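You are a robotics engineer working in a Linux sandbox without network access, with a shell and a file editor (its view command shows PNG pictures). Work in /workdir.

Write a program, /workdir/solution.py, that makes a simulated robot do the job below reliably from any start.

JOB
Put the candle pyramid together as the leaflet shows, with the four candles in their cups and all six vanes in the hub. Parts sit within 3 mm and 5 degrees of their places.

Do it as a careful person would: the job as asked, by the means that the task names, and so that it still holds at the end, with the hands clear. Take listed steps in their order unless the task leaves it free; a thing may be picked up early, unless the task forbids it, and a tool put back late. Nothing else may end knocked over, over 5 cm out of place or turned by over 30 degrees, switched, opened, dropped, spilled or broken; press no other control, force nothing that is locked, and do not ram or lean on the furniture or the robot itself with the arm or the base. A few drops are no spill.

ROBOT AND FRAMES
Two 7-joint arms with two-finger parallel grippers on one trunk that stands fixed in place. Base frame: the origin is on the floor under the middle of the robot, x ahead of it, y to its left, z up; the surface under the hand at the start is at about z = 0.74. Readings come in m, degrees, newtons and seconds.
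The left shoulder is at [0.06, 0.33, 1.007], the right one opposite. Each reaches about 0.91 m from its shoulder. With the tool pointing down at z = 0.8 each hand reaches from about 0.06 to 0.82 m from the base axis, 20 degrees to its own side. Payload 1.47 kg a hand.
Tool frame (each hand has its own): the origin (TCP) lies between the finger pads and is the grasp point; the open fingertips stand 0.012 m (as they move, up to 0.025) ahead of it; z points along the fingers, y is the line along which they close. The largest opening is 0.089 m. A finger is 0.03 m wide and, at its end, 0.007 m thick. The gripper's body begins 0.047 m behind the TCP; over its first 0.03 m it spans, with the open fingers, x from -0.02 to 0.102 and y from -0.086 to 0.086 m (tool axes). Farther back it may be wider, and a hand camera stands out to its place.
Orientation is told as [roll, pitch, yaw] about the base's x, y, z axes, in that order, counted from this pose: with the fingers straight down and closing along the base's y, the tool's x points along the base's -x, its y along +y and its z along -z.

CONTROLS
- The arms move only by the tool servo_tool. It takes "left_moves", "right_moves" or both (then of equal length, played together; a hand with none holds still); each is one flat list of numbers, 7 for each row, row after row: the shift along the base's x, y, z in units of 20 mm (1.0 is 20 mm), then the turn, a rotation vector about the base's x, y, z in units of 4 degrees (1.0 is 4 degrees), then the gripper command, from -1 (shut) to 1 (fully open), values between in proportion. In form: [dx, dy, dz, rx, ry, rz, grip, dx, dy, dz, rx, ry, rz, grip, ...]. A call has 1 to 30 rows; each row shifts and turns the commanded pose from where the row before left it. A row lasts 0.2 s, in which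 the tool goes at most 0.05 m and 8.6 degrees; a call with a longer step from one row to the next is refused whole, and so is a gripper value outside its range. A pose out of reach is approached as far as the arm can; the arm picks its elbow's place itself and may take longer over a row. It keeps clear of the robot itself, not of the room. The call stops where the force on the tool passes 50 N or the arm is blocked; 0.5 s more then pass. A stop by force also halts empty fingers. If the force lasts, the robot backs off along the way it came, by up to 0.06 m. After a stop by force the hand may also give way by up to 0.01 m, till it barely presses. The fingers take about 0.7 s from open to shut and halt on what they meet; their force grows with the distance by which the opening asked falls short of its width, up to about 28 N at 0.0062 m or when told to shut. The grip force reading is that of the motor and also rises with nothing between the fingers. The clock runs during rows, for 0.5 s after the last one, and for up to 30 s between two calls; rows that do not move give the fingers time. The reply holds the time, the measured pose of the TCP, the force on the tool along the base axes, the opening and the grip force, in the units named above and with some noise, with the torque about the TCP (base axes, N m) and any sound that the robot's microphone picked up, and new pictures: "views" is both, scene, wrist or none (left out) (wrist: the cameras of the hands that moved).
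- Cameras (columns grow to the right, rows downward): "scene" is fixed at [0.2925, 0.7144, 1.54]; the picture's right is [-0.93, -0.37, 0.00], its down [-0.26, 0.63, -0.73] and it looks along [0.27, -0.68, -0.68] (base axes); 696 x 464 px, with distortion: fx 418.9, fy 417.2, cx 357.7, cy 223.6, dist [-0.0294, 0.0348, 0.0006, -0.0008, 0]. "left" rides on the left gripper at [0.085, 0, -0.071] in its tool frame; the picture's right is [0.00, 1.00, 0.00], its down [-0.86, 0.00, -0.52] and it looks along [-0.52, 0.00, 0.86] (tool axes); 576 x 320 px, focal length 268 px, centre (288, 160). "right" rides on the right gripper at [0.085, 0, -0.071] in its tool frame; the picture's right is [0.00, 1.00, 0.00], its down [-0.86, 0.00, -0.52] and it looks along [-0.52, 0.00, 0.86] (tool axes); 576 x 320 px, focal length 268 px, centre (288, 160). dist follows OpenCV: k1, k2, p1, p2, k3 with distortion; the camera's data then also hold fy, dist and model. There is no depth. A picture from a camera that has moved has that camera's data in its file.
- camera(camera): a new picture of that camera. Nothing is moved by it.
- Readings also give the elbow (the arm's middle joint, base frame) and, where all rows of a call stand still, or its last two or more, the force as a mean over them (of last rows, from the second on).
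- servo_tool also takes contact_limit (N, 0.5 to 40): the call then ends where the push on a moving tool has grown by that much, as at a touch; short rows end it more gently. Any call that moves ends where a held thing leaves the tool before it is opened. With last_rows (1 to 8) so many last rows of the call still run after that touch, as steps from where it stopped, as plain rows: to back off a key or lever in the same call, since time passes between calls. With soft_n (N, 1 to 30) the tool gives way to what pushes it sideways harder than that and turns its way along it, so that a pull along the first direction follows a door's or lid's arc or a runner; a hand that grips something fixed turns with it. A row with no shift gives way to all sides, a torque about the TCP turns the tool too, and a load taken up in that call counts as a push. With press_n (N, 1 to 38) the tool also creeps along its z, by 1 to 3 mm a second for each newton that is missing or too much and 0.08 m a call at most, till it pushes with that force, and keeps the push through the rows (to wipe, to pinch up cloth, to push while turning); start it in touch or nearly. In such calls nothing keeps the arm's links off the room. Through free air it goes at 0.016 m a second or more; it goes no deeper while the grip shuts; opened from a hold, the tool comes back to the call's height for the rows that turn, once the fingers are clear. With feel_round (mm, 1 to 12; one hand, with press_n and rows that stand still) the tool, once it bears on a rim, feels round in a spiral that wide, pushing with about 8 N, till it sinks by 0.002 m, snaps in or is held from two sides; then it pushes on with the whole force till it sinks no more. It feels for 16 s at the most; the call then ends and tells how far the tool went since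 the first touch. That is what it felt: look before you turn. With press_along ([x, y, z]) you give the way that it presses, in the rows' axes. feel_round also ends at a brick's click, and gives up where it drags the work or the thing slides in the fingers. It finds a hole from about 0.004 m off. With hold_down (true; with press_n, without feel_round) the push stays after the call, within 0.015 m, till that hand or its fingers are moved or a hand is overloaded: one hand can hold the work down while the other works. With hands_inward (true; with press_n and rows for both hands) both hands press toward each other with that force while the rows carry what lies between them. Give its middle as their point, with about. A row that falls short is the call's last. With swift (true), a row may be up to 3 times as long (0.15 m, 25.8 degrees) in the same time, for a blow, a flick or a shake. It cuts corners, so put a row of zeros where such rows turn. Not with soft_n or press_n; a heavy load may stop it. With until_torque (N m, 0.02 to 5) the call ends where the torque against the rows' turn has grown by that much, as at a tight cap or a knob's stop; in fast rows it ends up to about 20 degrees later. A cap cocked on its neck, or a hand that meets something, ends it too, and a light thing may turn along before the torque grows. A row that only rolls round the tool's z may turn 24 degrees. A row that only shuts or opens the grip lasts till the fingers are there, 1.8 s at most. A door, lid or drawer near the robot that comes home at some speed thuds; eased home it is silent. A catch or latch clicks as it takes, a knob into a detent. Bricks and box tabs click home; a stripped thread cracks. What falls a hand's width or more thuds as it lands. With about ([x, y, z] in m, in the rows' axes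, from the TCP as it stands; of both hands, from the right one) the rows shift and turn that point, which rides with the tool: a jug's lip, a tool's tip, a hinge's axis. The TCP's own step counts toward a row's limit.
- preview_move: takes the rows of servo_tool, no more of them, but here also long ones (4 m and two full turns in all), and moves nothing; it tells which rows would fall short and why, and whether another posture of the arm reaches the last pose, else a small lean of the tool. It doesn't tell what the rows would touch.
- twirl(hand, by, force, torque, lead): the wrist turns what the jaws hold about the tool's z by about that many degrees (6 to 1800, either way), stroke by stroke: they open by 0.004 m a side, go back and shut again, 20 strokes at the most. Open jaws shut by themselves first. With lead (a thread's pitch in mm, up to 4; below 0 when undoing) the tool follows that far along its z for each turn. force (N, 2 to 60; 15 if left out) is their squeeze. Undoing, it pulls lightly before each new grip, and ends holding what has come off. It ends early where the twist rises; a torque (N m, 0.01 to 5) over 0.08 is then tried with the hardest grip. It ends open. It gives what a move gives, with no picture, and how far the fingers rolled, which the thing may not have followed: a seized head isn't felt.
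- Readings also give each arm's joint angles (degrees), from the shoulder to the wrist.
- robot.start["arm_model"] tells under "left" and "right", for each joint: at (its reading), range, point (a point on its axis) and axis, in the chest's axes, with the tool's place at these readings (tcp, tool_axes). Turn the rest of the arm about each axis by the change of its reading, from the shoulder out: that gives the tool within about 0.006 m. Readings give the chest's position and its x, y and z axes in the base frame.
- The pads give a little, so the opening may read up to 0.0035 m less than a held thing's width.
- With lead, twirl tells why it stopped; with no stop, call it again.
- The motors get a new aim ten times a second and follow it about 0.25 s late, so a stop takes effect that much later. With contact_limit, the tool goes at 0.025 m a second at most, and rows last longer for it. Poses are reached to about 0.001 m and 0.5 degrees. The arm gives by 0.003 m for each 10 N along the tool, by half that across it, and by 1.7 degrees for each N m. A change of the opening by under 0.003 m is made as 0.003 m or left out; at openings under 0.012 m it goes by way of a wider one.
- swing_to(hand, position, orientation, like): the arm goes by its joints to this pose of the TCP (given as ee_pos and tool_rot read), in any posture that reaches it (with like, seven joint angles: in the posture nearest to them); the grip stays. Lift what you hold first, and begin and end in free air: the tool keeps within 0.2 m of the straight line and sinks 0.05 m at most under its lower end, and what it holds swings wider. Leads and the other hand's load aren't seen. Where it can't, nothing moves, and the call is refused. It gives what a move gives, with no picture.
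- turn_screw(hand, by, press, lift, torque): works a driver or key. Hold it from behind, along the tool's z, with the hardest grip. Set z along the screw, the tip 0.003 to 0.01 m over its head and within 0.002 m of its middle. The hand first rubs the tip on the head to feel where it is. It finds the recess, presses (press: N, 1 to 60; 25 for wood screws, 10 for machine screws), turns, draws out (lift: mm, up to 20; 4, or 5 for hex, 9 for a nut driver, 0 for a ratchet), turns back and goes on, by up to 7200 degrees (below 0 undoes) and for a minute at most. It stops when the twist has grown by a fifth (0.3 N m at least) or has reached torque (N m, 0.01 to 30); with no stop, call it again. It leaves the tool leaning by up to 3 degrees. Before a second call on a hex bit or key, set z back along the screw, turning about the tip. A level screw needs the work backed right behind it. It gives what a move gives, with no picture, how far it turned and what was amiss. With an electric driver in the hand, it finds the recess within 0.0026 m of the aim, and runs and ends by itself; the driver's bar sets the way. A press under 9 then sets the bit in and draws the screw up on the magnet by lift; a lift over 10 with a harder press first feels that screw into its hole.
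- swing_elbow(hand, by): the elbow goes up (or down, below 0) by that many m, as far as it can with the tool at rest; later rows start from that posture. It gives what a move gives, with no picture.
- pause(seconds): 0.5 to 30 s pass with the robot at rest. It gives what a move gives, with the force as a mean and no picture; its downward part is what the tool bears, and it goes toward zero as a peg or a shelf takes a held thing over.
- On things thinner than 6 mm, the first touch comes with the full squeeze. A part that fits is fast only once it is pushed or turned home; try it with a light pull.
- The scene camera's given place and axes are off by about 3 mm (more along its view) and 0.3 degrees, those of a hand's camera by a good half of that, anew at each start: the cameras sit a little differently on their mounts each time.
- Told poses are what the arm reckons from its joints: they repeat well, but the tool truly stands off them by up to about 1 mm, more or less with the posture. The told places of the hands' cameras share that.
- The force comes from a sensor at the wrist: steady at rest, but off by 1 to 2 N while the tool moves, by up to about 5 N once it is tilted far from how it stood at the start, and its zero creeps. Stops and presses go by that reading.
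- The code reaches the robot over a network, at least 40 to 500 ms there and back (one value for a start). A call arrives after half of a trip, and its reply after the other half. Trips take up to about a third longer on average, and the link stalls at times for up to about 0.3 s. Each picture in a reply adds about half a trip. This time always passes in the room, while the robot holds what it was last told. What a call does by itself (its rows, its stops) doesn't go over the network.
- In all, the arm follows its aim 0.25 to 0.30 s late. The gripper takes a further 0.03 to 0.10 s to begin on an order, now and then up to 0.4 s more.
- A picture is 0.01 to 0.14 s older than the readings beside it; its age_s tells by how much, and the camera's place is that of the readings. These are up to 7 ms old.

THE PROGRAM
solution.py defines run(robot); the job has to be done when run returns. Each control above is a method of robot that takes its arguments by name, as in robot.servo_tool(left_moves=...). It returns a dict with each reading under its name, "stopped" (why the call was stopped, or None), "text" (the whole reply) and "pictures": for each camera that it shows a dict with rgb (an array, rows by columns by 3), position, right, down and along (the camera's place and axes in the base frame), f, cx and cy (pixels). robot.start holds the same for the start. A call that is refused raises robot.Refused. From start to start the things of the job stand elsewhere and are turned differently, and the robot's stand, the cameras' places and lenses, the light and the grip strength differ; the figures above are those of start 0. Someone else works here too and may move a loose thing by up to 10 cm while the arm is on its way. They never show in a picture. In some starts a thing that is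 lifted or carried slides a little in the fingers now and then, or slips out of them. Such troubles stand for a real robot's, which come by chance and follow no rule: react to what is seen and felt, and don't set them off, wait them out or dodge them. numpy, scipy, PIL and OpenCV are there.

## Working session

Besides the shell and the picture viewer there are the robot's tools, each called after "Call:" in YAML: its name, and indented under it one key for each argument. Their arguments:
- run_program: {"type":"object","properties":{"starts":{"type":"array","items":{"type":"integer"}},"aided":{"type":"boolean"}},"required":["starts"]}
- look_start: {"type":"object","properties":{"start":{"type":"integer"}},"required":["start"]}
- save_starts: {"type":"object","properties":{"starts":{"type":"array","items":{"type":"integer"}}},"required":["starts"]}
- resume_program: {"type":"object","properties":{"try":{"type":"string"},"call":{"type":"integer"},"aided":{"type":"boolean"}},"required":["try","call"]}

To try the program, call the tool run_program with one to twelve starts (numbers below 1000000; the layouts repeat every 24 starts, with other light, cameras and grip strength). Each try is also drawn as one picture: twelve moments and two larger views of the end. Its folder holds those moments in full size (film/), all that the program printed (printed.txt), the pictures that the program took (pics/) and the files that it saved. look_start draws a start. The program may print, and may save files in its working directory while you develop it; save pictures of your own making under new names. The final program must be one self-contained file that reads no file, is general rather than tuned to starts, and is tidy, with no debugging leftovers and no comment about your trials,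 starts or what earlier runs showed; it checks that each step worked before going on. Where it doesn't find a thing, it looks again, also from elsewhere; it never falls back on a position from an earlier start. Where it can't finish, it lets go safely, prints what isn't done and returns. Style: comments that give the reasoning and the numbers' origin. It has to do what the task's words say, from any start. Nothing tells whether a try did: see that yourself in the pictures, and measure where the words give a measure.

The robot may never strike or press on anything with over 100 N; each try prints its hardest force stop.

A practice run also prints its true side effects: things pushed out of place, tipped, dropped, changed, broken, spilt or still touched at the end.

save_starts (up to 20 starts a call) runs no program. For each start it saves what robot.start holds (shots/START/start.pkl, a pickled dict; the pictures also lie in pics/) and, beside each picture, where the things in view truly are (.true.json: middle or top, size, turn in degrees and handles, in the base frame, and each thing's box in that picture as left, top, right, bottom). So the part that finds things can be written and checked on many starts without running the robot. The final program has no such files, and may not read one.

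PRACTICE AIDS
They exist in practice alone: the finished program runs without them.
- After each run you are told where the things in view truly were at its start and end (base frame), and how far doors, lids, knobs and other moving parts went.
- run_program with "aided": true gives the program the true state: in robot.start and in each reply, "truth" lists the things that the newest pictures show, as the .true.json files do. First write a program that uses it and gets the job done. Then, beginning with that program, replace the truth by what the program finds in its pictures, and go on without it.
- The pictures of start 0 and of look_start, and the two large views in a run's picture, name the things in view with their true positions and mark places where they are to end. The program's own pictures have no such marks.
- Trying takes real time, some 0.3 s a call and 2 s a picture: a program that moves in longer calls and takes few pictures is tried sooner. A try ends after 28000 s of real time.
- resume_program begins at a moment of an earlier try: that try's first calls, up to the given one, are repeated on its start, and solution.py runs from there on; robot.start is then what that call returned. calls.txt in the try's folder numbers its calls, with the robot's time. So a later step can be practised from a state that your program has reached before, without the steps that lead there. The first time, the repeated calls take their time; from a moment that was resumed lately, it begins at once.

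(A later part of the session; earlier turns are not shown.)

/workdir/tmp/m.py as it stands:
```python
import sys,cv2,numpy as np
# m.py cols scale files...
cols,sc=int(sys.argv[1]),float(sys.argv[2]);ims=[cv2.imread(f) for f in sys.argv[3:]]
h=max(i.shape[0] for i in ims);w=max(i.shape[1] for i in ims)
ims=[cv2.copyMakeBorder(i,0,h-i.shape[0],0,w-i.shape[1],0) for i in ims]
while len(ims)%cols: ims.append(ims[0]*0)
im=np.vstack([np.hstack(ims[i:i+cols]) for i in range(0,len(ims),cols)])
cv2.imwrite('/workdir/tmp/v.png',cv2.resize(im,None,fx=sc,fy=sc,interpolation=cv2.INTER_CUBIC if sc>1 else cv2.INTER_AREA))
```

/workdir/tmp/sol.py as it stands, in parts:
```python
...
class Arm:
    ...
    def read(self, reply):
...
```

```bash
cd /workdir && grep "TEST\|turntable\|SEATED\|TROUBLE" runs/026_start28/log.txt | cut -c1-130
```

```text
       turntable sup 0.76 n 162 fill 0.67 d [0.0, 0.0, -0.1, 0.1, 0.0, 0.0] T [0.2, 0.1, -0.7] tilt 0.1/0.0
       turntable sup 0.81 n 138 fill 0.67 d [0.0, 0.0, 0.0, -0.1, 0.0, 0.0] T [0.2, 0.3, -0.5] tilt 0.1/0.0
TEST 1.5 0 4.0 False [  0.9   0.6 145.4] [ 0.1  0.2 -0.1]
       turntable sup 0.83 n 137 fill 0.67 d [0.0, 0.0, 0.0, 0.0, 0.1, 0.0] T [0.2, -0.3, 0.5] tilt 0.1/0.0
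TEST -1.5 0 4.0 False [ -1.2   0.3 145.4] [-0.1  0.   0. ]
       turntable sup 0.85 n 136 fill 0.67 d [0.0, 0.0, 0.0, 0.0, 0.1, 0.0] T [-0.5, 0.7, 0.5] tilt 0.1/0.0
TEST 0 -1.5 4.0 False [  0.2  -1.2 145.2] [ 0.1 -0.1  0.1]
       turntable sup 0.85 n 138 fill 0.67 d [0.0, 0.0, 0.0, -0.1, -0.1, 0.0] T [-0.0, 0.4, 0.5] tilt 0.1/0.0
TEST 0 2.5 4.0 False [  0.4   2.7 145.4] [0.  0.1 0.3]
       turntable sup 0.84 n 137 fill 0.67 d [0.0, 0.0, 0.0, -0.1, 0.1, 0.0] T [0.5, 0.3, -0.5] tilt 0.2/0.0
TEST 2.5 0 4.0 False [2.300e+00 1.000e-01 1.453e+02] [-0.2  0.1  0.1]
       turntable sup 0.75 n 136 fill 0.67 d [0.0, 0.0, 0.0, -0.2, -0.1, 0.0] T [0.5, 0.4, 0.5] tilt 0.2/0.0
TEST -2.5 0 4.0 False [ -3.1  -1.  144.7] [ 0.2 -0.1  0.1]
       turntable sup 0.79 n 136 fill 0.67 d [0.0, 0.0, 0.0, 0.2, 0.0, 0.0] T [-0.0, 0.2, 0.5] tilt 0.2/0.0
TEST 0 -2.5 4.0 False [  0.2  -1.7 145.6] [ 0.1 -0.1  0.2]
       turntable sup 0.79 n 138 fill 0.67 d [0.0, 0.0, 0.0, 0.0, -0.2, 0.0] T [0.2, -0.0, -0.5] tilt 0.2/0.0
TEST 0 0 4.0 False [-1.000e-01 -3.000e-01  1.455e+02] [ 0.1 -0.1 -0.2]
       turntable sup 0.81 n 138 fill 0.67 d [0.0, 0.0, 0.0, 0.1, -0.2, 0.0] T [0.2, 0.2, 0.5] tilt 0.2/0.0
       turntable sup 0.77 n 166 fill 0.67 d [0.0, 0.0, 0.0, -0.1, 0.2, 0.0] T [0.5, 0.2, 0.5] tilt 0.3/0.0
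       turntable sup 0.91 n 142 fill 0.67 d [0.0, 0.0, 0.0, -0.2, 0.2, 0.0] T [0.6, -0.3, 0.5] tilt 0.3/0.0
TEST 1.5 0 4.0 False [1.000e+00 1.000e-01 1.456e+02] [-0.2 -0.2  0.1]
       turntable sup 0.87 n 142 fill 0.67 d [0.0, 0.0, 0.0, -0.3, 0.2, 0.0] T [0.8, -0.1, 0.5] tilt 0.4/0.0
TEST -1.5 0 4.0 False [ -3.3   0.6 144.7] [-0.1  0.   0.1]
       turntable sup 0.82 n 143 fill 0.67 d [0.0, 0.0, 0.0, -0.6, 0.3, 0.0] T [0.5, 0.4, -0.5] tilt 0.7/0.0
       turntable sup 0.76 n 142 fill 0.67 d [0.0, 0.0, 0.0, -0.4, 0.2, 0.0] T [0.1, 0.2, -0.5] tilt 0.5/0.0
TEST 0 -1.5 4.0 False [ -1.4  -0.9 144.6] [ 0.  -0.2  0.2]
       turntable sup 0.88 n 138 fill 0.67 d [0.0, 0.0, 0.0, 0.3, 0.1, 0.0] T [0.0, 0.0, 0.5] tilt 0.3/0.0
       turntable sup 0.88 n 143 fill 0.67 d [0.0, 0.0, 0.0, 0.0, 0.1, 0.0] T [0.6, 0.1, 0.5] tilt 0.1/0.0
TEST 0 2.5 4.0 False [  0.5   3.6 145.8] [ 0.1 -0.1  0. ]
       turntable sup 0.86 n 145 fill 0.67 d [0.0, 0.0, 0.0, -0.1, 0.7, 0.0] T [0.8, -0.5, -0.5] tilt 0.7/1.0
       turntable sup 0.86 n 144 fill 0.67 d [0.0, 0.0, 0.0, 0.0, 0.7, 0.0] T [0.8, -0.6, -0.5] tilt 0.7/1.0
TEST 2.5 0 4.0 False [  2.4   3.  144.8] [ 0.1  0.  -0.1]
       turntable sup 0.85 n 143 fill 0.67 d [0.0, 0.0, 0.0, 0.6, 0.9, 0.0] T [0.7, -0.5, -0.5] tilt 1.1/1.0
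       turntable sup 0.85 n 144 fill 0.67 d [0.0, 0.0, 0.0, 0.5, 0.9, 0.0] T [1.0, -0.4, -0.5] tilt 1.1/1.0
TEST -2.5 0 4.0 False [ -0.6   2.8 144.7] [0. 0. 0.]
       turntable sup 0.90 n 143 fill 0.67 d [0.0, 0.0, 0.0, -0.1, 0.3, 0.0] T [0.3, 0.2, -0.5] tilt 0.3/1.0
       turntable sup 0.89 n 140 fill 0.67 d [0.0, 0.0, 0.0, -0.3, 0.3, 0.0] T [0.6, 0.2, -0.5] tilt 0.4/1.0
TEST 0 -2.5 4.0 False [ -0.3  -2.1 144.6] [0.1 0.1 0. ]
       turntable sup 0.70 n 142 fill 0.67 d [0.0, 0.0, 0.0, 0.1, -0.3, 0.0] T [0.5, -0.3, 0.5] tilt 0.4/0.0
       turntable sup 0.67 n 142 fill 0.67 d [0.0, 0.0, 0.0, -0.1, -0.3, 0.0] T [0.8, -0.3, 0.5] tilt 0.3/0.0
TEST 0 0 4.0 False [ -0.2  -0.3 145.3] [0.  0.  0.1]
       turntable sup 0.68 n 140 fill 0.67 d [0.0, 0.0, 0.0, 0.3, -0.4, 0.0] T [0.1, -0.4, 0.5] tilt 0.5/0.0
       turntable sup 0.78 n 164 fill 0.67 d [0.0, 0.0, 0.1, 0.3, -0.1, 0.0] T [-0.0, 0.0, 0.8] tilt 0.3/0.0
       turntable sup 0.87 n 140 fill 0.67 d [0.0, 0.0, 0.0, 0.2, -0.3, 0.0] T [-0.1, 0.3, 0.5] tilt 0.4/0.0
TEST 1.5 0 4.0 False [  1.7  -1.1 144.6] [-0.2  0.3 -0.1]
       turntable sup 0.87 n 138 fill 0.67 d [0.0, 0.0, 0.0, 0.1, -0.7, 0.0] T [0.5, 0.6, 0.5] tilt 0.7/0.0
TEST -1.5 0 4.0 False [ -2.1  -1.1 145.3] [-0.1  0.   0. ]
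       turntable sup 0.88 n 140 fill 0.67 d [0.0, 0.0, 0.0, -0.2, -0.5, 0.0] T [0.6, 0.7, 0.5] tilt 0.5/0.0
TEST 0 -1.5 4.0 False [ -0.2  -2.3 144.9] [-0.1  0.   0.1]
       turntable sup 0.88 n 138 fill 0.67 d [0.0, 0.0, 0.0, -0.1, -0.6, 0.0] T [0.2, 0.5, 0.5] tilt 0.6/0.0
TEST 0 2.5 4.0 False [ -0.    1.  144.6] [0.  0.1 0.2]
       turntable sup 0.81 n 140 fill 0.67 d [0.0, 0.0, 0.0, -0.3, 0.0, 0.0] T [0.6, 0.3, 0.5] tilt 0.3/0.0
       turntable sup 0.79 n 136 fill 0.67 d [0.0, 0.0, 0.0, -0.1, 0.2, 0.0] T [0.1, 0.4, 0.5] tilt 0.2/0.0
TEST 2.5 0 4.0 False [  2.7   1.1 145.3] [ 0.  -0.1  0. ]
       turntable sup 0.85 n 136 fill 0.67 d [0.0, 0.0, 0.0, 0.6, -0.1, 0.0] T [0.4, 0.5, -0.5] tilt 0.6/1.0
       turntable sup 0.80 n 136 fill 0.67 d [0.0, 0.0, 0.0, 0.5, -0.3, 0.0] T [0.6, 0.6, -0.5] tilt 0.6/1.0
TEST -2.5 0 4.0 False [ -0.9  -0.7 145.1] [0.  0.  0.1]
       turntable sup 0.78 n 137 fill 0.67 d [0.0, 0.0, 0.0, 0.0, -0.4, 0.0] T [0.2, 1.1, 0.5] tilt 0.4/0.0
       turntable sup 0.80 n 140 fill 0.67 d [0.0, 0.0, 0.0, 0.2, -0.2, 0.0] T [0.1, 1.0, 0.5] tilt 0.3/0.0
TEST 0 -2.5 4.0 False [  0.8  -3.4 144.8] [ 0.  -0.2  0.2]
       turntable sup 0.82 n 136 fill 0.67 d [0.0, 0.0, 0.0, 0.1, -0.9, 0.0] T [0.3, 1.1, -0.5] tilt 0.9/0.0
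       turntable sup 0.78 n 136 fill 0.67 d [0.0, 0.0, 0.0, 0.0, -0.9, 0.0] T [0.2, 1.0, -0.5] tilt 0.9/0.0
TEST 0 0 4.0 False [ -0.2  -3.1 144.7] [ 0.  -0.1  0.1]
       turntable sup 0.85 n 138 fill 0.67 d [0.0, 0.0, 0.0, 0.1, -0.3, 0.0] T [-0.0, 0.9, 0.5] tilt 0.3/0.0
TROUBLE the tree wouldn't go into its seat
       turntable sup 0.75 n 163 fill 0.67 d [0.0, 0.0, 0.1, 0.1, -0.2, 0.0] T [-0.3, 0.4, 0.8] tilt 0.2/0.0
       turntable sup 0.84 n 140 fill 0.67 d [0.0, 0.0, 0.0, 0.1, -0.1, 0.0] T [0.0, 0.4, 0.5] tilt 0.2/0.0
TEST 1.5 0 4.0 False [  1.8  -0.2 144.6] [0.1 0.  0. ]
       turntable sup 0.84 n 141 fill 0.67 d [0.0, 0.0, 0.0, 0.2, -0.2, 0.0] T [-0.4, 0.9, 0.5] tilt 0.3/0.0
TEST -1.5 0 4.0 False [ -0.6  -0.6 144.2] [0.1 0.1 0. ]
       turntable sup 0.81 n 138 fill 0.67 d [0.0, 0.0, 0.0, 0.1, -0.1, 0.0] T [-0.2, 0.8, 0.5] tilt 0.2/0.0
TEST 0 -1.5 4.0 False [  1.2  -1.8 145. ] [ 0.2 -0.1  0. ]
       turntable sup 0.80 n 138 fill 0.67 d [0.0, 0.0, 0.0, 0.2, -0.2, 0.0] T [0.1, 0.1, 0.5] tilt 0.3/0.0
TEST 0 2.5 4.0 False [  0.8   2.3 144.8] [ 0.1 -0.1  0.3]
       turntable sup 0.84 n 138 fill 0.67 d [0.0, 0.0, 0.0, 0.3, 0.2, 0.0] T [0.0, 0.7, -0.5] tilt 0.3/0.0
       turntable sup 0.79 n 136 fill 0.67 d [0.0, 0.0, 0.0, 0.1, 0.0, 0.0] T [0.3, 0.9, -0.5] tilt 0.1/0.0
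TEST 2.5 0 4.0 False [  1.8   0.2 145. ] [-0.1  0.1 -0.1]
       turntable sup 0.88 n 138 fill 0.67 d [0.0, 0.0, 0.0, 0.3, 0.0, 0.0] T [0.1, 0.5, -0.5] tilt 0.3/1.0
TEST -2.5 0 4.0 False [ -1.    0.4 145.7] [ 0.  -0.2  0.3]
       turntable sup 0.84 n 139 fill 0.67 d [0.0, 0.0, 0.0, 0.0, -0.3, 0.0] T [0.3, 0.9, 0.5] tilt 0.3/0.0
       turntable sup 0.86 n 142 fill 0.67 d [0.0, 0.0, 0.0, -0.1, -0.4, 0.0] T [0.3, 0.8, 0.5] tilt 0.4/0.0
TEST 0 -2.5 4.0 False [ -0.2  -3.6 144.9] [-0.1  0.   0. ]
       turntable sup 0.83 n 140 fill 0.67 d [0.0, 0.0, 0.0, 0.1, -0.3, 0.0] T [0.1, 0.6, 0.5] tilt 0.3/0.0
TEST 0 0 4.0 False [  0.   -0.2 144.6] [-0.1  0.1  0. ]
       turntable sup 0.75 n 142 fill 0.67 d [0.0, 0.0, 0.0, 0.0, -0.3, 0.0] T [0.0, 0.8, 0.5] tilt 0.3/0.0
       turntable sup 0.83 n 170 fill 0.67 d [0.0, 0.0, -0.4, -0.1, -0.1, 0.0] T [0.4, 0.2, -0.5] tilt 0.1/0.0
       turntable sup 0.92 n 148 fill 0.67 d [0.0, 0.0, 0.0, 0.0, 0.0, 0.0] T [0.1, 0.2, 0.5] tilt 0.0/0.0
TEST 1.5 0 4.0 False [  1.8   0.3 145.7] [0. 0. 0.]
       turntable sup 0.88 n 148 fill 0.67 d [0.0, 0.0, 0.0, 0.0, 0.2, 0.0] T [0.2, -0.0, 0.5] tilt 0.2/0.0
TEST -1.5 0 4.0 False [ -1.4   0.8 144.9] [0.1 0.1 0.1]
       turntable sup 0.87 n 150 fill 0.67 d [0.0, 0.0, 0.0, 0.2, 0.1, 0.0] T [0.6, -0.1, 0.5] tilt 0.2/0.0
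TEST 0 -1.5 4.0 False [  1.3  -1.6 144.7] [-0.1  0.   0.2]
       turntable sup 0.81 n 146 fill 0.67 d [0.0, 0.0, 0.0, 0.1, 0.1, 0.0] T [-0.2, -0.7, -0.5] tilt 0.1/1.0
TEST 0 2.5 4.0 False [  0.4   3.1 145.1] [0.2 0.1 0. ]
       turntable sup 0.78 n 149 fill 0.67 d [0.0, 0.0, 0.0, 0.2, 0.4, 0.0] T [-0.2, -0.3, -0.5] tilt 0.5/0.0
       turntable sup 0.80 n 148 fill 0.67 d [0.0, 0.0, 0.0, 0.1, 0.4, 0.0] T [-0.5, -0.2, -0.5] tilt 0.4/0.0
TEST 2.5 0 4.0 False [  3.1   1.6 144.8] [0.1 0.3 0.1]
       turntable sup 0.88 n 148 fill 0.67 d [0.0, 0.0, 0.0, -0.2, 0.2, 0.0] T [0.2, -0.1, 0.5] tilt 0.3/0.0
TEST -2.5 0 4.0 False [ -3.5  -0.  145. ] [0.  0.  0.1]
       turntable sup 0.86 n 146 fill 0.67 d [0.0, 0.0, 0.0, -0.2, 0.3, 0.0] T [0.4, -0.2, 0.5] tilt 0.3/0.0
TEST 0 -2.5 4.0 False [ -0.5  -1.9 145. ] [0.1 0.2 0.2]
       turntable sup 0.89 n 148 fill 0.67 d [0.0, 0.0, 0.0, 0.1, 0.1, 0.0] T [0.2, -0.0, 0.5] tilt 0.1/0.0
TEST 0 0 4.0 False [  0.5   1.3 145.7] [0.  0.1 0. ]
       turntable sup 0.89 n 146 fill 0.67 d [0.0, 0.0, 0.0, -0.2, 0.0, 0.0] T [0.4, 0.1, 0.5] tilt 0.2/0.0
       turntable sup 0.68 n 170 fill 0.67 d [0.0, 0.0, -0.3, 0.1, -0.1, 0.0] T [0.5, 0.1, -0.2] tilt 0.2/0.0
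       turntable sup 0.71 n 144 fill 0.67 d [0.0, 0.0, 0.0, 0.1, 0.1, 0.0] T [0.4, 0.2, 0.5] tilt 0.1/0.0
TEST 1.5 0 4.0 True [  3.   -0.2 153.3] [ 1.3 -1.   0.6]
TEST 1.5 0 8.0 False [  2.7  -1.2 147.1] [ 2.4 -1.2  5.5]
       turntable sup 0.80 n 150 fill 0.67 d [0.0, 0.0, 0.0, 0.0, 0.0, 0.0] T [0.2, 0.1, 0.5] tilt 0.0/0.0
TEST -1.5 0 4.0 True [ -0.5  -1.  154.7] [ 1.5 -1.4  0.2]
TEST -1.5 0 8.0 False [ -0.5  -1.3 148.5] [ 1.9 -1.5  5.9]
       turntable sup 0.73 n 152 fill 0.67 d [0.0, 0.0, 0.0, -0.5, -0.3, 0.0] T [0.7, 0.4, 0.5] tilt 0.6/0.0
TEST 0 -1.5 4.0 True [ -1.6  -3.3 148.6] [ 1.5 -1.3  0.7]
TEST 0 -1.5 8.0 False [ -1.   -3.6 145.8] [ 1.4 -0.3  3.6]
       turntable sup 0.84 n 156 fill 0.67 d [0.0, 0.0, 0.0, -0.2, -0.1, 0.0] T [0.4, 0.5, 0.6] tilt 0.3/0.0
TEST 0 2.5 4.0 True [ -0.4   1.4 149.6] [ 1.1 -1.3  0.3]
TEST 0 2.5 8.0 False [ -0.    1.2 146. ] [ 1.6 -0.5  4.7]
       turntable sup 0.84 n 158 fill 0.67 d [0.0, 0.0, 0.0, 0.0, -0.3, 0.0] T [0.7, 0.1, 0.6] tilt 0.3/0.0
TEST 2.5 0 4.0 False [  2.9  -1.3 145.2] [0.2 0.  0.4]
       turntable sup 0.63 n 160 fill 0.67 d [-0.1, 0.0, 0.0, 0.3, 0.4, 0.0] T [0.8, -0.5, -0.6] tilt 0.5/1.0
       turntable sup 0.63 n 160 fill 0.67 d [0.0, 0.0, 0.0, 0.4, 0.4, 0.0] T [0.8, -0.6, -0.4] tilt 0.5/1.0
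TEST -2.5 0 4.0 False [ -1.    0.8 145.3] [ 0.5 -0.1  0.5]
       turntable sup 0.80 n 160 fill 0.67 d [0.0, 0.0, 0.0, 0.0, 0.0, 0.0] T [0.3, -0.1, 0.7] tilt 0.1/0.0
       turntable sup 0.77 n 162 fill 0.67 d [0.0, 0.0, 0.0, -0.1, -0.2, 0.0] T [0.0, 0.2, 0.6] tilt 0.2/0.0
TEST 0 -2.5 4.0 False [ -1.   -3.2 145.3] [ 0.6 -0.2  1.9]
       turntable sup 0.84 n 158 fill 0.67 d [0.0, 0.0, 0.0, -0.2, -0.6, 0.0] T [-0.0, -0.0, -0.4] tilt 0.6/1.0
       turntable sup 0.83 n 159 fill 0.67 d [0.0, 0.0, 0.0, -0.2, -0.6, 0.0] T [-0.0, 0.2, -0.5] tilt 0.6/1.0
TEST 0 0 4.0 False [ -1.4  -2.  145.3] [ 0.6 -0.2  1.2]
       turntable sup 0.88 n 160 fill 0.67 d [0.0, 0.0, 0.0, -0.3, 0.1, 0.0] T [0.5, 0.3, 0.5] tilt 0.3/0.0
TROUBLE the tree wouldn't go into its seat
       turntable sup 0.75 n 172 fill 0.67 d [0.0, 0.0, 0.1, 0.0, -0.2, 0.0] T [-0.4, 0.7, 0.7] tilt 0.2/0.0
       turntable sup 0.81 n 147 fill 0.67 d [0.0, 0.0, 0.0, 0.0, -0.1, 0.0] T [-0.2, 0.6, 0.5] tilt 0.1/0.0
TEST 1.5 0 4.0 True [  1.6   0.3 163.7] [-0.2 -1.   1. ]
TEST 1.5 0 8.0 True [  1.1   0.2 158.5] [-0.7 -1.4  1.5]
TEST 1.5 0 12.0 False [  2.4  -1.3 146.5] [ 2.6 -3.3  5.1]
       turntable sup 0.78 n 151 fill 0.67 d [0.0, 0.0, 0.0, 0.1, -0.1, 0.0] T [-0.4, 0.7, 0.5] tilt 0.2/0.0
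TEST -1.5 0 4.0 True [ -0.7  -1.  157.4] [-0.2 -1.6  1.1]
TEST -1.5 0 8.0 True [ -1.3   0.9 153.5] [-0.1 -0.6  1.3]
TEST -1.5 0 12.0 False [ -1.5   1.1 148.9] [-0.3 -2.6  6.9]
       turntable sup 0.82 n 156 fill 0.67 d [0.0, 0.0, 0.0, -0.2, -0.3, 0.0] T [0.0, 0.8, 0.1] tilt 0.4/0.0
TEST 0 -1.5 4.0 True [ 1.000e-01 -1.500e+00  1.505e+02] [ 0.1 -0.9  1.3]
TEST 0 -1.5 8.0 False [ -0.3  -2.3 146.4] [ 0.8 -1.6  2.6]
       turntable sup 0.80 n 161 fill 0.67 d [0.0, 0.0, 0.0, 0.2, -0.2, 0.0] T [-0.1, 0.9, 0.6] tilt 0.3/0.0
       turntable sup 0.83 n 161 fill 0.67 d [0.0, 0.0, 0.0, 0.1, -0.2, 0.0] T [-0.3, 0.7, 0.7] tilt 0.3/0.0
TEST 0 2.5 4.0 True [1.000e-01 3.000e+00 1.516e+02] [-0.1 -1.   0.8]
TEST 0 2.5 8.0 False [ -0.    3.2 147.6] [-0.3 -2.6  6.3]
       turntable sup 0.80 n 164 fill 0.67 d [0.0, 0.0, 0.0, -0.1, 0.2, 0.0] T [-0.7, 0.1, -0.5] tilt 0.2/0.0
TEST 2.5 0 4.0 True [  2.7   0.3 147.4] [ 1.1 -1.6  0.2]
TEST 2.5 0 8.0 False [  2.4   0.3 145.4] [ 1.3 -1.6  2.6]
       turntable sup 0.82 n 162 fill 0.67 d [0.0, 0.0, 0.0, 0.2, 0.0, 0.0] T [-0.4, 0.3, 0.4] tilt 0.2/0.0
TEST -2.5 0 4.0 False [ -2.9   0.9 146.2] [-0.5 -1.1  3.2]
       turntable sup 0.78 n 162 fill 0.67 d [0.0, 0.0, 0.0, 0.1, -0.1, 0.0] T [-0.1, 0.6, 0.6] tilt 0.2/0.0
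TEST 0 -2.5 4.0 False [  0.5  -2.4 144.9] [ 0.  -0.1  0.1]
       turntable sup 0.79 n 164 fill 0.67 d [0.0, 0.0, 0.0, 0.2, -0.3, 0.0] T [0.1, 0.2, -0.4] tilt 0.3/1.0
       turntable sup 0.85 n 166 fill 0.67 d [0.0, 0.0, 0.0, 0.1, -0.4, 0.0] T [-0.0, 0.3, -0.4] tilt 0.5/1.0
TEST 0 0 4.0 False [  0.2  -1.7 145.4] [0.1 0.1 0.1]
       turntable sup 0.81 n 166 fill 0.67 d [0.0, 0.0, 0.0, 0.2, -0.1, 0.0] T [-0.1, 0.3, 0.7] tilt 0.2/0.0
       turntable sup 0.75 n 172 fill 0.67 d [0.0, 0.0, 0.3, -0.1, 0.0, 0.0] T [-0.0, 0.3, 1.1] tilt 0.1/0.0
       turntable sup 0.92 n 144 fill 0.67 d [0.0, 0.0, 0.0, -0.2, -0.1, 0.0] T [0.1, 0.5, 0.5] tilt 0.2/0.0
TEST 1.5 0 4.0 True [  0.2   0.2 157.7] [-0.7 -0.5  1. ]
TEST 1.5 0 8.0 True [  0.6   1.1 151.5] [-1.6  0.   0.2]
TEST 1.5 0 12.0 False [  0.    1.6 147.6] [-2.1 -1.8  6.6]
       turntable sup 0.78 n 154 fill 0.67 d [0.0, 0.0, 0.0, 0.0, -0.2, 0.0] T [-0.2, 0.1, 0.5] tilt 0.2/0.0
TEST -1.5 0 4.0 False [ -1.6  -0.2 146.5] [-1.3 -0.6  3.5]
       turntable sup 0.82 n 155 fill 0.67 d [0.0, 0.0, 0.0, 0.0, -0.3, 0.0] T [-0.6, 0.5, -0.5] tilt 0.3/0.0
TEST 0 -1.5 4.0 False [ -0.7  -2.9 145.5] [-1.5 -1.4  2.3]
       turntable sup 0.87 n 155 fill 0.67 d [-0.1, 0.0, 0.0, -0.2, -0.6, 0.0] T [-0.1, 0.6, -1.0] tilt 0.7/1.0
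TEST 0 2.5 4.0 True [  0.    1.9 148.3] [-0.8 -0.1  0.6]
TEST 0 2.5 8.0 False [ -0.2   1.7 145.8] [-1.2 -1.3  3.9]
       turntable sup 0.86 n 156 fill 0.67 d [0.0, 0.0, 0.0, -0.4, -0.4, 0.0] T [0.1, 1.1, 0.1] tilt 0.5/0.0
TEST 2.5 0 4.0 True [  1.   -0.6 149. ] [-1.4  0.2  0.3]
TEST 2.5 0 8.0 False [1.100e+00 1.000e-01 1.465e+02] [-1.5 -0.8  3.5]
       turntable sup 0.87 n 156 fill 0.67 d [-0.1, 0.0, 0.0, -0.2, -0.4, 0.0] T [-0.0, 0.5, -0.0] tilt 0.4/0.0
TEST -2.5 0 4.0 False [ -3.8  -0.4 145.9] [-0.2 -0.1  1.4]
       turntable sup 0.82 n 160 fill 0.67 d [0.0, 0.0, 0.0, -0.8, -0.6, 0.0] T [-1.0, 0.3, -0.9] tilt 1.0/1.0
       turntable sup 0.82 n 162 fill 0.67 d [0.0, 0.0, 0.0, -0.8, -0.8, 0.0] T [-0.4, 0.4, -1.0] tilt 1.2/1.0
< truncated lines 177-527 >
...6, 0.1, -0.4] tilt 0.4/0.0
TEST 0 -2.5 4.0 False [ 1.000e-01 -1.400e+00  1.453e+02] [0.2 0.1 0.1]
       turntable sup 0.78 n 177 fill 0.67 d [0.0, 0.0, 0.0, 0.2, 0.2, 0.0] T [-0.3, 0.3, 0.7] tilt 0.3/0.0
TEST 0 0 4.0 False [  0.2   0.6 144.7] [0.  0.1 0.1]
       turntable sup 0.78 n 181 fill 0.67 d [0.0, 0.0, 0.0, 0.2, 0.2, 0.0] T [-0.3, 0.4, 0.6] tilt 0.3/0.0
TROUBLE the tree wouldn't go into its seat
       turntable sup 0.78 n 162 fill 0.67 d [0.0, 0.0, 0.1, 0.0, 0.0, 0.0] T [0.1, 0.5, 0.8] tilt 0.0/0.0
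       turntable sup 0.80 n 141 fill 0.67 d [0.0, 0.0, 0.0, 0.1, 0.0, 0.0] T [0.2, 0.2, 0.5] tilt 0.1/0.0
TEST 1.5 0 4.0 False [  2.5   0.4 145. ] [ 0.3  0.1 -0.1]
       turntable sup 0.77 n 142 fill 0.67 d [0.0, 0.0, 0.0, 0.3, 0.0, 0.0] T [0.6, -0.2, -0.5] tilt 0.3/1.0
TEST -1.5 0 4.0 False [ -1.    0.4 144.4] [-0.1  0.2  0. ]
       turntable sup 0.77 n 143 fill 0.67 d [0.0, 0.0, 0.0, -0.2, -0.1, 0.0] T [0.5, 0.0, 0.5] tilt 0.2/0.0
TEST 0 -1.5 4.0 False [ -0.7  -1.5 144.3] [0.1 0.  0.2]
       turntable sup 0.82 n 144 fill 0.67 d [0.0, 0.0, 0.0, -0.1, -0.3, 0.0] T [0.5, -0.4, -0.5] tilt 0.3/0.0
TEST 0 2.5 4.0 False [1.000e-01 1.600e+00 1.448e+02] [-0.1 -0.2  0.1]
       turntable sup 0.78 n 141 fill 0.67 d [0.0, 0.0, 0.0, 0.0, 0.2, 0.0] T [0.2, -0.4, 0.5] tilt 0.2/0.0
TEST 2.5 0 4.0 False [  2.4   0.6 144.7] [0.1 0.  0. ]
       turntable sup 0.77 n 144 fill 0.67 d [0.0, 0.0, 0.0, 0.5, 0.3, 0.0] T [0.5, -0.7, -0.5] tilt 0.6/1.0
TEST -2.5 0 4.0 False [ -1.1   1.1 144.6] [-0.1 -0.1  0.1]
       turntable sup 0.77 n 140 fill 0.67 d [0.0, 0.0, 0.0, 0.1, 0.1, 0.0] T [0.0, 0.3, 0.5] tilt 0.2/0.0
TEST 0 -2.5 4.0 False [  0.2  -2.4 144.9] [ 0.   0.  -0.2]
       turntable sup 0.83 n 142 fill 0.67 d [0.0, 0.0, 0.0, 0.0, -0.4, 0.0] T [0.6, 0.5, -0.5] tilt 0.4/0.0
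TEST 0 0 4.0 False [  0.3  -1.  145.3] [0.  0.  0.1]
       turntable sup 0.82 n 144 fill 0.67 d [0.0, 0.0, 0.0, -0.1, 0.2, 0.0] T [0.1, -0.7, 0.5] tilt 0.2/0.0
       turntable sup 0.83 n 211 fill 0.67 d [0.1, 0.0, 0.2, 0.2, 0.3, 0.0] T [-0.5, -0.6, 0.9] tilt 0.4/0.0
       turntable sup 0.82 n 191 fill 0.67 d [0.1, 0.0, 0.0, 0.3, 0.3, 0.0] T [-0.6, -0.5, 0.2] tilt 0.4/0.0
TEST 1.5 0 4.0 False [  2.4   0.5 144.5] [ 0.   0.1 -0.2]
       turntable sup 0.86 n 187 fill 0.67 d [0.0, 0.0, 0.0, 0.3, 0.3, 0.0] T [-0.4, 0.5, 0.5] tilt 0.4/0.0
TEST -1.5 0 4.0 False [-1.000e-01  9.000e-01  1.442e+02] [-0.2  0.   0.1]
       turntable sup 0.84 n 189 fill 0.67 d [0.1, 0.0, 0.1, 0.1, 0.2, 0.0] T [-0.6, 0.6, 0.7] tilt 0.3/0.0
TEST 0 -1.5 4.0 False [  0.7  -1.8 144.2] [ 0.   0.  -0.1]
       turntable sup 0.87 n 187 fill 0.67 d [0.1, 0.0, 0.0, 0.2, 0.3, 0.0] T [-0.2, 0.6, 0.7] tilt 0.3/0.0
TEST 0 2.5 4.0 False [  0.9   3.5 144.9] [ 0.2  0.  -0.1]
       turntable sup 0.80 n 190 fill 0.67 d [0.1, 0.0, 0.1, 0.4, 1.0, 0.0] T [-0.2, 0.3, -0.4] tilt 1.1/1.0
       turntable sup 0.81 n 189 fill 0.67 d [0.1, 0.0, 0.1, 0.3, 1.0, 0.0] T [-0.2, 0.2, -0.3] tilt 1.0/1.0
TEST 2.5 0 4.0 False [  3.1   3.5 145.2] [0.  0.  0.1]
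       turntable sup 0.70 n 188 fill 0.67 d [0.1, 0.0, 0.1, 0.8, 1.2, 0.0] T [-0.4, 0.7, 0.7] tilt 1.4/1.0
TEST -2.5 0 4.0 False [ -0.    2.7 145.2] [0. 0. 0.]
       turntable sup 0.79 n 188 fill 0.67 d [0.1, 0.0, 0.1, 0.1, 1.2, 0.0] T [-0.8, 0.3, -0.3] tilt 1.2/1.0
       turntable sup 0.80 n 186 fill 0.67 d [0.1, 0.0, 0.2, 0.1, 1.2, 0.0] T [-0.6, 0.6, -0.3] tilt 1.2/1.0
TEST 0 -2.5 4.0 False [  0.4   0.3 144.2] [0.  0.2 0.2]
       turntable sup 0.77 n 189 fill 0.67 d [0.0, 0.0, 0.1, 0.0, 0.7, 0.0] T [-0.7, 0.1, -0.3] tilt 0.7/0.0
       turntable sup 0.77 n 189 fill 0.67 d [0.0, 0.0, 0.2, 0.0, 0.6, 0.0] T [-0.5, -0.0, -0.2] tilt 0.6/0.0
TEST 0 0 4.0 False [  0.3   1.8 144.4] [ 0.   0.  -0.1]
       turntable sup 0.75 n 191 fill 0.67 d [0.0, 0.0, 0.1, 0.1, 0.6, 0.0] T [-0.3, 0.0, -0.4] tilt 0.6/0.0
       turntable sup 0.70 n 166 fill 0.67 d [0.0, 0.0, -0.3, -0.1, 0.1, 0.0] T [0.1, 0.5, -1.3] tilt 0.2/0.0
       turntable sup 0.71 n 146 fill 0.67 d [0.0, 0.0, 0.0, -0.1, 0.1, 0.0] T [0.2, 0.7, -0.5] tilt 0.1/0.0
TEST 1.5 0 4.0 False [  2.    0.3 145. ] [ 0.1 -0.2  0. ]
       turntable sup 0.77 n 144 fill 0.67 d [0.0, 0.0, 0.0, 0.3, 0.1, 0.0] T [0.2, 1.0, -0.5] tilt 0.4/1.0
TEST -1.5 0 4.0 False [-1.100e+00  1.000e-01  1.456e+02] [-0.1 -0.1  0.2]
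       turntable sup 0.72 n 144 fill 0.67 d [0.0, 0.0, 0.0, -0.2, -0.4, 0.0] T [0.4, 1.2, 0.5] tilt 0.5/0.0
       turntable sup 0.80 n 146 fill 0.67 d [0.0, 0.0, 0.0, -0.1, -0.2, 0.0] T [0.4, 1.4, 0.5] tilt 0.3/0.0
TEST 0 -1.5 4.0 False [ -1.   -2.8 144.4] [0. 0. 0.]
       turntable sup 0.71 n 146 fill 0.67 d [0.0, 0.0, 0.0, 0.2, -0.2, 0.0] T [0.3, 1.0, 0.5] tilt 0.3/0.0
TEST 0 2.5 4.0 False [  0.8   2.  144.3] [ 0.1 -0.1  0. ]
       turntable sup 0.81 n 149 fill 0.67 d [0.0, 0.0, 0.0, 0.1, 0.4, 0.0] T [0.8, 1.1, -0.5] tilt 0.4/1.0
       turntable sup 0.80 n 145 fill 0.67 d [0.0, 0.0, 0.0, -0.1, 0.3, 0.0] T [0.9, 1.6, -0.5] tilt 0.3/1.0
TEST 2.5 0 4.0 False [  2.5   0.7 144.2] [0.  0.2 0. ]
       turntable sup 0.79 n 144 fill 0.67 d [0.0, 0.0, 0.0, 0.7, 0.4, 0.0] T [0.3, 0.8, -0.5] tilt 0.8/1.0
       turntable sup 0.75 n 144 fill 0.67 d [0.0, 0.0, 0.0, 0.6, 0.3, 0.0] T [0.4, 1.0, -0.5] tilt 0.6/1.0
TEST -2.5 0 4.0 False [ -0.9   0.2 145.3] [ 0.2 -0.1  0.3]
       turntable sup 0.66 n 145 fill 0.67 d [0.0, 0.0, 0.0, -0.1, -0.2, 0.0] T [1.0, 1.1, -0.5] tilt 0.2/1.0
       turntable sup 0.72 n 144 fill 0.67 d [0.0, 0.0, 0.0, 0.2, 0.0, 0.0] T [0.5, 1.2, -0.5] tilt 0.2/1.0
TEST 0 -2.5 4.0 False [  0.4  -2.5 144.8] [-0.3  0.1  0. ]
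       turntable sup 0.77 n 145 fill 0.67 d [0.0, 0.0, 0.0, 0.0, -0.3, 0.0] T [0.6, 1.0, 0.5] tilt 0.3/0.0
TEST 0 0 4.0 False [  0.5  -0.8 145.7] [0.  0.  0.3]
       turntable sup 0.75 n 146 fill 0.67 d [0.0, 0.0, 0.0, 0.1, -0.2, 0.0] T [0.4, 1.0, 0.5] tilt 0.3/0.0
TROUBLE the tree wouldn't go into its seat
       turntable sup 0.79 n 209 fill 0.67 d [0.0, 0.0, 0.3, 0.4, 0.1, 0.0] T [-0.3, 0.6, 1.2] tilt 0.5/0.0
       turntable sup 0.81 n 179 fill 0.67 d [0.0, -0.1, 0.0, 0.4, 0.3, 0.0] T [-0.4, 0.4, 0.8] tilt 0.5/0.0
TEST 1.5 0 4.0 False [  2.6   0.8 144.7] [0.  0.2 0. ]
       turntable sup 0.80 n 182 fill 0.67 d [0.0, -0.1, 0.1, 0.6, 0.4, 0.0] T [-1.0, -0.2, 0.8] tilt 0.7/0.0
TEST -1.5 0 4.0 False [  0.6   0.6 144.5] [0.  0.1 0. ]
       turntable sup 0.82 n 177 fill 0.67 d [0.0, -0.1, 0.0, 0.2, 0.4, 0.0] T [-0.6, 0.6, 0.7] tilt 0.4/0.0
TEST 0 -1.5 4.0 False [  0.4  -0.4 145. ] [0.2 0.2 0. ]
       turntable sup 0.82 n 179 fill 0.67 d [0.0, 0.0, 0.0, 0.4, 0.3, 0.0] T [-0.5, 0.1, 0.6] tilt 0.5/0.0
TEST 0 2.5 4.0 False [  1.    3.2 144.1] [0.  0.1 0.1]
       turntable sup 0.84 n 181 fill 0.67 d [0.1, 0.0, 0.1, 0.5, 0.8, 0.0] T [-0.8, 0.5, -0.4] tilt 0.9/1.0
TEST 2.5 0 4.0 False [  3.8   1.8 144.7] [0.2 0.2 0.2]
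       turntable sup 0.83 n 180 fill 0.67 d [0.0, -0.1, 0.1, 0.9, 0.7, 0.0] T [-0.6, 0.4, -0.1] tilt 1.2/1.0
TEST -2.5 0 4.0 False [  0.    2.2 144.6] [-0.1  0.1  0. ]
       turntable sup 0.78 n 179 fill 0.67 d [0.1, 0.0, 0.1, 0.4, 0.6, 0.0] T [-0.8, 0.5, -0.3] tilt 0.7/1.0
       turntable sup 0.78 n 179 fill 0.67 d [0.1, 0.0, 0.0, 0.3, 0.5, 0.0] T [-0.8, 0.4, -0.2] tilt 0.6/1.0
TEST 0 -2.5 4.0 False [  1.4  -1.1 145.6] [0.  0.  0.1]
       turntable sup 0.85 n 180 fill 0.67 d [0.0, -0.1, 0.0, 0.2, 0.3, 0.0] T [-0.8, 0.8, 0.8] tilt 0.3/0.0
TEST 0 0 4.0 False [  0.5   1.5 144.7] [ 0.  -0.1  0.1]
       turntable sup 0.80 n 181 fill 0.67 d [0.1, -0.1, 0.0, 0.3, 0.4, 0.0] T [-0.7, 0.7, 0.8] tilt 0.4/0.0
       turntable sup 0.74 n 210 fill 0.67 d [0.1, 0.0, -0.5, -0.4, 0.4, 0.0] T [0.6, 0.1, -0.2] tilt 0.6/0.0
       turntable sup 0.74 n 192 fill 0.67 d [0.1, 0.1, -0.4, -0.5, 0.5, 0.0] T [0.6, 0.2, 0.0] tilt 0.7/0.0
TEST 1.5 0 4.0 False [  0.5   1.9 144.8] [0.1 0.  0.1]
       turntable sup 0.70 n 187 fill 0.67 d [0.2, 0.0, -0.3, -0.3, 0.2, 0.0] T [0.6, 0.0, -1.0] tilt 0.4/0.0
TEST -1.5 0 4.0 False [ -2.7   1.2 144.3] [-0.2 -0.1 -0.1]
       turntable sup 0.76 n 192 fill 0.67 d [0.2, 0.0, -0.4, -0.7, 0.1, 0.0] T [0.7, -0.3, -0.1] tilt 0.7/0.0
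       turntable sup 0.77 n 188 fill 0.67 d [0.2, 0.1, -0.3, -0.6, 0.1, 0.0] T [0.5, -0.4, 0.1] tilt 0.6/0.0
TEST 0 -1.5 4.0 False [ -2.7  -1.  145.1] [ 0.  -0.2  0. ]
       turntable sup 0.70 n 190 fill 0.67 d [0.1, 0.1, -0.4, -0.7, 0.0, 0.0] T [1.2, -0.9, -0.9] tilt 0.7/1.0
TEST 0 2.5 4.0 False [ -1.4   3.1 145.2] [0.  0.2 0.1]
       turntable sup 0.72 n 190 fill 0.67 d [0.2, 0.0, -0.3, -0.4, 0.2, 0.0] T [0.8, -0.5, 0.1] tilt 0.5/0.0
TEST 2.5 0 4.0 False [  0.9   0.9 144.5] [ 0.1  0.3 -0.1]
       turntable sup 0.72 n 189 fill 0.67 d [0.1, 0.0, -0.3, -0.4, 0.1, 0.0] T [1.1, -0.4, 0.1] tilt 0.4/0.0
TEST -2.5 0 4.0 False [ -2.9   1.  145. ] [0.  0.  0.1]
       turntable sup 0.76 n 189 fill 0.67 d [0.2, 0.1, -0.3, -0.9, 0.1, 0.0] T [0.8, -0.2, -0.7] tilt 0.9/0.0
TEST 0 -2.5 4.0 False [ -2.6  -1.5 144.4] [ 0.   0.1 -0.1]
       turntable sup 0.77 n 188 fill 0.67 d [0.1, 0.0, -0.2, -0.9, -0.3, 0.0] T [1.2, -0.1, -0.8] tilt 0.9/1.0
TEST 0 0 4.0 False [ -2.9   0.3 145.4] [ 0.  -0.1  0.1]
       turntable sup 0.76 n 187 fill 0.67 d [0.2, 0.0, -0.2, -1.0, -0.2, 0.0] T [1.4, -0.5, -1.0] tilt 1.0/1.0
       turntable sup 0.84 n 170 fill 0.67 d [0.0, 0.1, 0.3, -0.4, -0.2, 0.0] T [0.2, 0.1, 0.1] tilt 0.5/1.0
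       turntable sup 0.86 n 142 fill 0.67 d [0.0, 0.0, 0.0, -0.4, -0.4, 0.0] T [-0.0, 0.3, -0.5] tilt 0.5/1.0
TEST 1.5 0 4.0 True [  0.3  -0.6 162.4] [ 0.1 -0.8  0.7]
TEST 1.5 0 8.0 True [  0.4  -0.2 156.6] [-0.4 -0.3  1. ]
TEST 1.5 0 12.0 True [  0.7   1.2 151.6] [-1.2 -2.6  9.5]
TROUBLE the right arm didn't get where it was sent (it fell short)
       turntable sup 0.73 n 162 fill 0.67 d [0.0, 0.0, -0.2, -0.1, -0.6, 0.0] T [0.5, 1.0, 0.1] tilt 0.7/0.0
       turntable sup 0.78 n 141 fill 0.67 d [0.0, 0.0, 0.0, 0.0, -0.3, 0.0] T [0.6, 1.6, 0.5] tilt 0.3/0.0
TEST 1.5 0 4.0 False [  2.7  -0.2 145.3] [0.2 0.  0.1]
       turntable sup 0.73 n 141 fill 0.67 d [0.0, 0.0, 0.0, 0.5, -0.1, 0.0] T [0.7, 0.3, -0.5] tilt 0.5/1.0
       turntable sup 0.78 n 138 fill 0.67 d [0.0, 0.0, 0.0, 0.4, -0.1, 0.0] T [0.8, 0.5, -0.5] tilt 0.4/1.0
TEST -1.5 0 4.0 False [ -0.2  -0.8 145.1] [ 0.1 -0.1 -0.1]
       turntable sup 0.73 n 136 fill 0.67 d [0.0, 0.0, 0.0, -0.1, -0.3, 0.0] T [0.8, 0.4, 0.5] tilt 0.3/0.0
       turntable sup 0.84 n 138 fill 0.67 d [0.0, 0.0, 0.0, 0.1, -0.2, 0.0] T [0.5, 0.4, 0.5] tilt 0.2/0.0
TEST 0 -1.5 4.0 False [-1.000e-01 -2.400e+00  1.452e+02] [-0.1 -0.2  0.1]
       turntable sup 0.69 n 138 fill 0.67 d [0.0, 0.0, 0.0, 0.0, -0.4, 0.0] T [0.6, 0.7, 0.5] tilt 0.4/0.0
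TEST 0 2.5 4.0 False [  0.    1.1 145.1] [-0.1  0.2 -0.1]
       turntable sup 0.75 n 138 fill 0.67 d [0.0, 0.0, 0.0, -0.2, -0.5, 0.0] T [0.6, 1.1, 0.5] tilt 0.5/0.0
TEST 2.5 0 4.0 False [  2.1  -1.7 145.4] [ 0.1 -0.1  0. ]
       turntable sup 0.76 n 141 fill 0.67 d [0.0, 0.0, 0.0, 0.5, -0.4, 0.0] T [0.2, 0.8, -0.5] tilt 0.7/1.0
       turntable sup 0.75 n 138 fill 0.67 d [0.0, 0.0, 0.0, 0.3, -0.6, 0.0] T [0.7, 1.3, -0.5] tilt 0.6/1.0
TEST -2.5 0 4.0 False [ -1.1  -1.6 145.5] [ 0.1  0.3 -0.1]
       turntable sup 0.76 n 139 fill 0.67 d [0.0, 0.0, 0.0, 0.0, -0.4, 0.0] T [0.4, 1.1, 0.5] tilt 0.4/0.0
       turntable sup 0.77 n 139 fill 0.67 d [0.0, 0.0, 0.0, -0.1, -0.5, 0.0] T [0.4, 1.1, 0.5] tilt 0.5/0.0
TEST 0 -2.5 4.0 False [ 1.000e-01 -3.900e+00  1.453e+02] [-0.1  0.   0. ]
       turntable sup 0.80 n 142 fill 0.67 d [0.0, 0.0, 0.0, 0.0, -0.4, 0.0] T [0.6, 0.7, 0.5] tilt 0.4/0.0
TEST 0 0 4.0 False [  0.5  -1.1 145.3] [0.1 0.1 0.1]
       turntable sup 0.74 n 140 fill 0.67 d [0.0, 0.0, 0.0, 0.0, -0.3, 0.0] T [0.4, 1.2, 0.5] tilt 0.3/0.0
       turntable sup 0.76 n 162 fill 0.67 d [0.0, 0.0, -0.1, -0.1, -0.5, 0.0] T [0.6, 0.7, 0.2] tilt 0.5/0.0
       turntable sup 0.75 n 139 fill 0.67 d [0.0, 0.0, 0.0, 0.0, -0.2, 0.0] T [0.6, 0.7, 0.5] tilt 0.2/0.0
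TEST 1.5 0 4.0 False [  1.4  -0.8 145.3] [-0.1  0.   0.2]
       turntable sup 0.81 n 140 fill 0.67 d [0.0, 0.0, 0.0, 0.4, -0.2, 0.0] T [-0.3, 0.2, 0.5] tilt 0.5/0.0
TEST -1.5 0 4.0 False [-1.000e-01 -4.000e-01  1.451e+02] [ 0.  -0.1  0.1]
       turntable sup 0.86 n 141 fill 0.67 d [0.0, 0.0, 0.0, -0.1, -0.2, 0.0] T [0.4, 0.8, 0.5] tilt 0.3/0.0
TEST 0 -1.5 4.0 False [ -0.5  -2.3 144.3] [-0.1  0.   0.1]
       turntable sup 0.83 n 138 fill 0.67 d [0.0, 0.0, 0.0, -0.1, -0.3, 0.0] T [0.4, 0.4, 0.5] tilt 0.3/0.0
TEST 0 2.5 4.0 False [ -0.3   1.4 144.5] [ 0.  -0.2  0.2]
       turntable sup 0.74 n 142 fill 0.67 d [0.0, 0.0, 0.0, 0.1, 0.4, 0.0] T [-0.3, 0.1, -0.5] tilt 0.4/0.0
TEST 2.5 0 4.0 False [  2.6   1.2 144.6] [0.1 0.3 0. ]
       turntable sup 0.86 n 142 fill 0.67 d [0.0, 0.0, 0.0, 0.0, -0.1, 0.0] T [0.3, -0.0, 0.5] tilt 0.1/0.0
TEST -2.5 0 4.0 False [ -2.4  -0.3 144.3] [-0.2  0.   0. ]
       turntable sup 0.83 n 138 fill 0.67 d [0.0, 0.0, 0.0, -0.1, -0.2, 0.0] T [0.5, 0.7, 0.5] tilt 0.3/0.0
TEST 0 -2.5 4.0 False [ -0.7  -3.  145.1] [ 0.  -0.1  0. ]
       turntable sup 0.82 n 140 fill 0.67 d [0.0, 0.0, 0.0, -0.1, -0.2, 0.0] T [0.4, 0.5, 0.5] tilt 0.3/0.0
TEST 0 0 4.0 False [-5.000e-01  1.000e-01  1.455e+02] [0.1 0.  0.1]
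       turntable sup 0.85 n 140 fill 0.67 d [0.0, 0.0, 0.0, -0.1, -0.2, 0.0] T [0.5, 0.6, 0.5] tilt 0.3/0.0
       turntable sup 0.77 n 218 fill 0.75 d [0.1, 0.0, 0.2, 0.4, 0.1, 0.0] T [-0.3, 0.4, 1.3] tilt 0.4/0.0
       turntable sup 0.82 n 192 fill 0.75 d [0.0, -0.1, 0.1, 0.4, 0.2, 0.0] T [-0.4, 0.6, 1.0] tilt 0.4/0.0
TEST 1.5 0 4.0 False [  3.4   0.8 144.6] [ 0.  -0.1  0.1]
       turntable sup 0.84 n 194 fill 0.75 d [0.1, 0.0, 0.2, 0.7, 0.2, 0.0] T [-0.7, 0.6, 0.1] tilt 0.8/0.0
TEST -1.5 0 4.0 False [  0.6   0.3 145.3] [0.  0.1 0.2]
       turntable sup 0.79 n 193 fill 0.75 d [0.0, 0.0, 0.1, 0.4, 0.2, 0.0] T [-0.2, 0.7, 0.8] tilt 0.4/0.0
TEST 0 -1.5 4.0 False [  1.3  -0.3 145.6] [-0.1  0.1 -0.1]
       turntable sup 0.80 n 192 fill 0.75 d [0.1, 0.0, 0.1, 0.4, 0.2, 0.0] T [-0.5, 0.6, 0.9] tilt 0.4/0.0
TEST 0 2.5 4.0 False [  0.7   3.2 144.5] [0.  0.  0.1]
       turntable sup 0.72 n 192 fill 0.75 d [0.0, 0.0, 0.1, 0.3, 0.9, 0.0] T [-0.7, -0.3, -0.2] tilt 1.0/1.0
       turntable sup 0.76 n 192 fill 0.75 d [0.0, 0.0, 0.1, 0.2, 0.9, 0.0] T [-0.3, -0.2, -0.3] tilt 0.9/1.0
TEST 2.5 0 4.0 False [  4.3   2.2 144.8] [ 0.   0.  -0.1]
       turntable sup 0.81 n 190 fill 0.75 d [0.0, 0.0, 0.3, 1.0, 0.9, 0.0] T [-0.7, -0.0, 0.2] tilt 1.3/1.0
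       turntable sup 0.86 n 190 fill 0.75 d [0.0, 0.0, 0.3, 1.1, 1.0, 0.0] T [-1.0, -0.0, 0.1] tilt 1.5/1.0
TEST -2.5 0 4.0 False [  1.7   3.2 144.9] [0.  0.3 0.1]
       turntable sup 0.84 n 189 fill 0.75 d [0.0, -0.1, 0.3, 0.8, 1.0, 0.0] T [0.0, -0.2, 0.2] tilt 1.3/1.0
TEST 0 -2.5 4.0 False [  2.7   0.3 143.9] [0.  0.  0.1]
       turntable sup 0.83 n 190 fill 0.75 d [0.0, 0.0, 0.3, 0.9, 0.5, 0.0] T [-0.1, 0.2, 0.1] tilt 1.0/1.0
TEST 0 0 4.0 False [  3.4   0.9 144.5] [0.2 0.  0.1]
       turntable sup 0.81 n 191 fill 0.75 d [0.0, 0.0, 0.3, 1.0, 0.5, 0.0] T [-0.0, 0.3, 0.2] tilt 1.1/1.0
TROUBLE the tree wouldn't go into its seat
```

```bash
cd /workdir && python3 - <<'EOF'
import re
L=open('runs/026_start28/log.txt').read().splitlines()
ep=[];fit=0;last=''
for i,l in enumerate(L):
    if l.strip().startswith('fit'): fit=int(l.split()[1])
    if 'rows right' in l: last=l
    if l.startswith('TEST 1.5 0 4.0'): ep.append([i+1,fit,0,'ELB' in last and last[last.index('ELB'):][:22]])
    if l.startswith('TEST') and ' 4.0 True' in l: ep[-1][2]+=1
print(ep)
EOF
```

```text
[[28, 3, 0, False], [112, 13, 0, False], [226, 29, 0, False], [381, 56, 0, False], [475, 68, 0, False], [565, 79, 4, False], [716, 103, 5, False], [837, 115, 3, 'ELB [ 67. -36.  -9.] s'], [949, 127, 0, False], [1094, 152, 0, False], [1193, 165, 0, False], [1293, 178, 0, False], [1418, 200, 0, False], [1516, 213, 1, False], [1608, 224, 0, False], [1755, 249, 5, False], [1886, 263, 5, False], [2009, 276, 0, 'ELB [ 60. -39.  -8.]  '], [2143, 300, 0, False], [2242, 313, 0, False], [2335, 325, 0, 'ELB [ 70. -38. -10.]  '], [2479, 349, 5, False], [2600, 361, 0, False], [2683, 371, 0, False], [2817, 395, 0, False], [2902, 405, 0, False], [3002, 418, 0, 'ELB [-19.  71.  -9.]  '], [3159, 445, 0, False], [3249, 456,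 0, False], [3339, 467, 1, False], [3397, 480, 0, False], [3500, 494, 0, False], [3584, 504, 0, False]]
```

```bash
cd /workdir && python3 tmp/m.py 1 0.9 runs/026_start28/fit{079,103,249,349}.jpg
```

```text
(no output)
```

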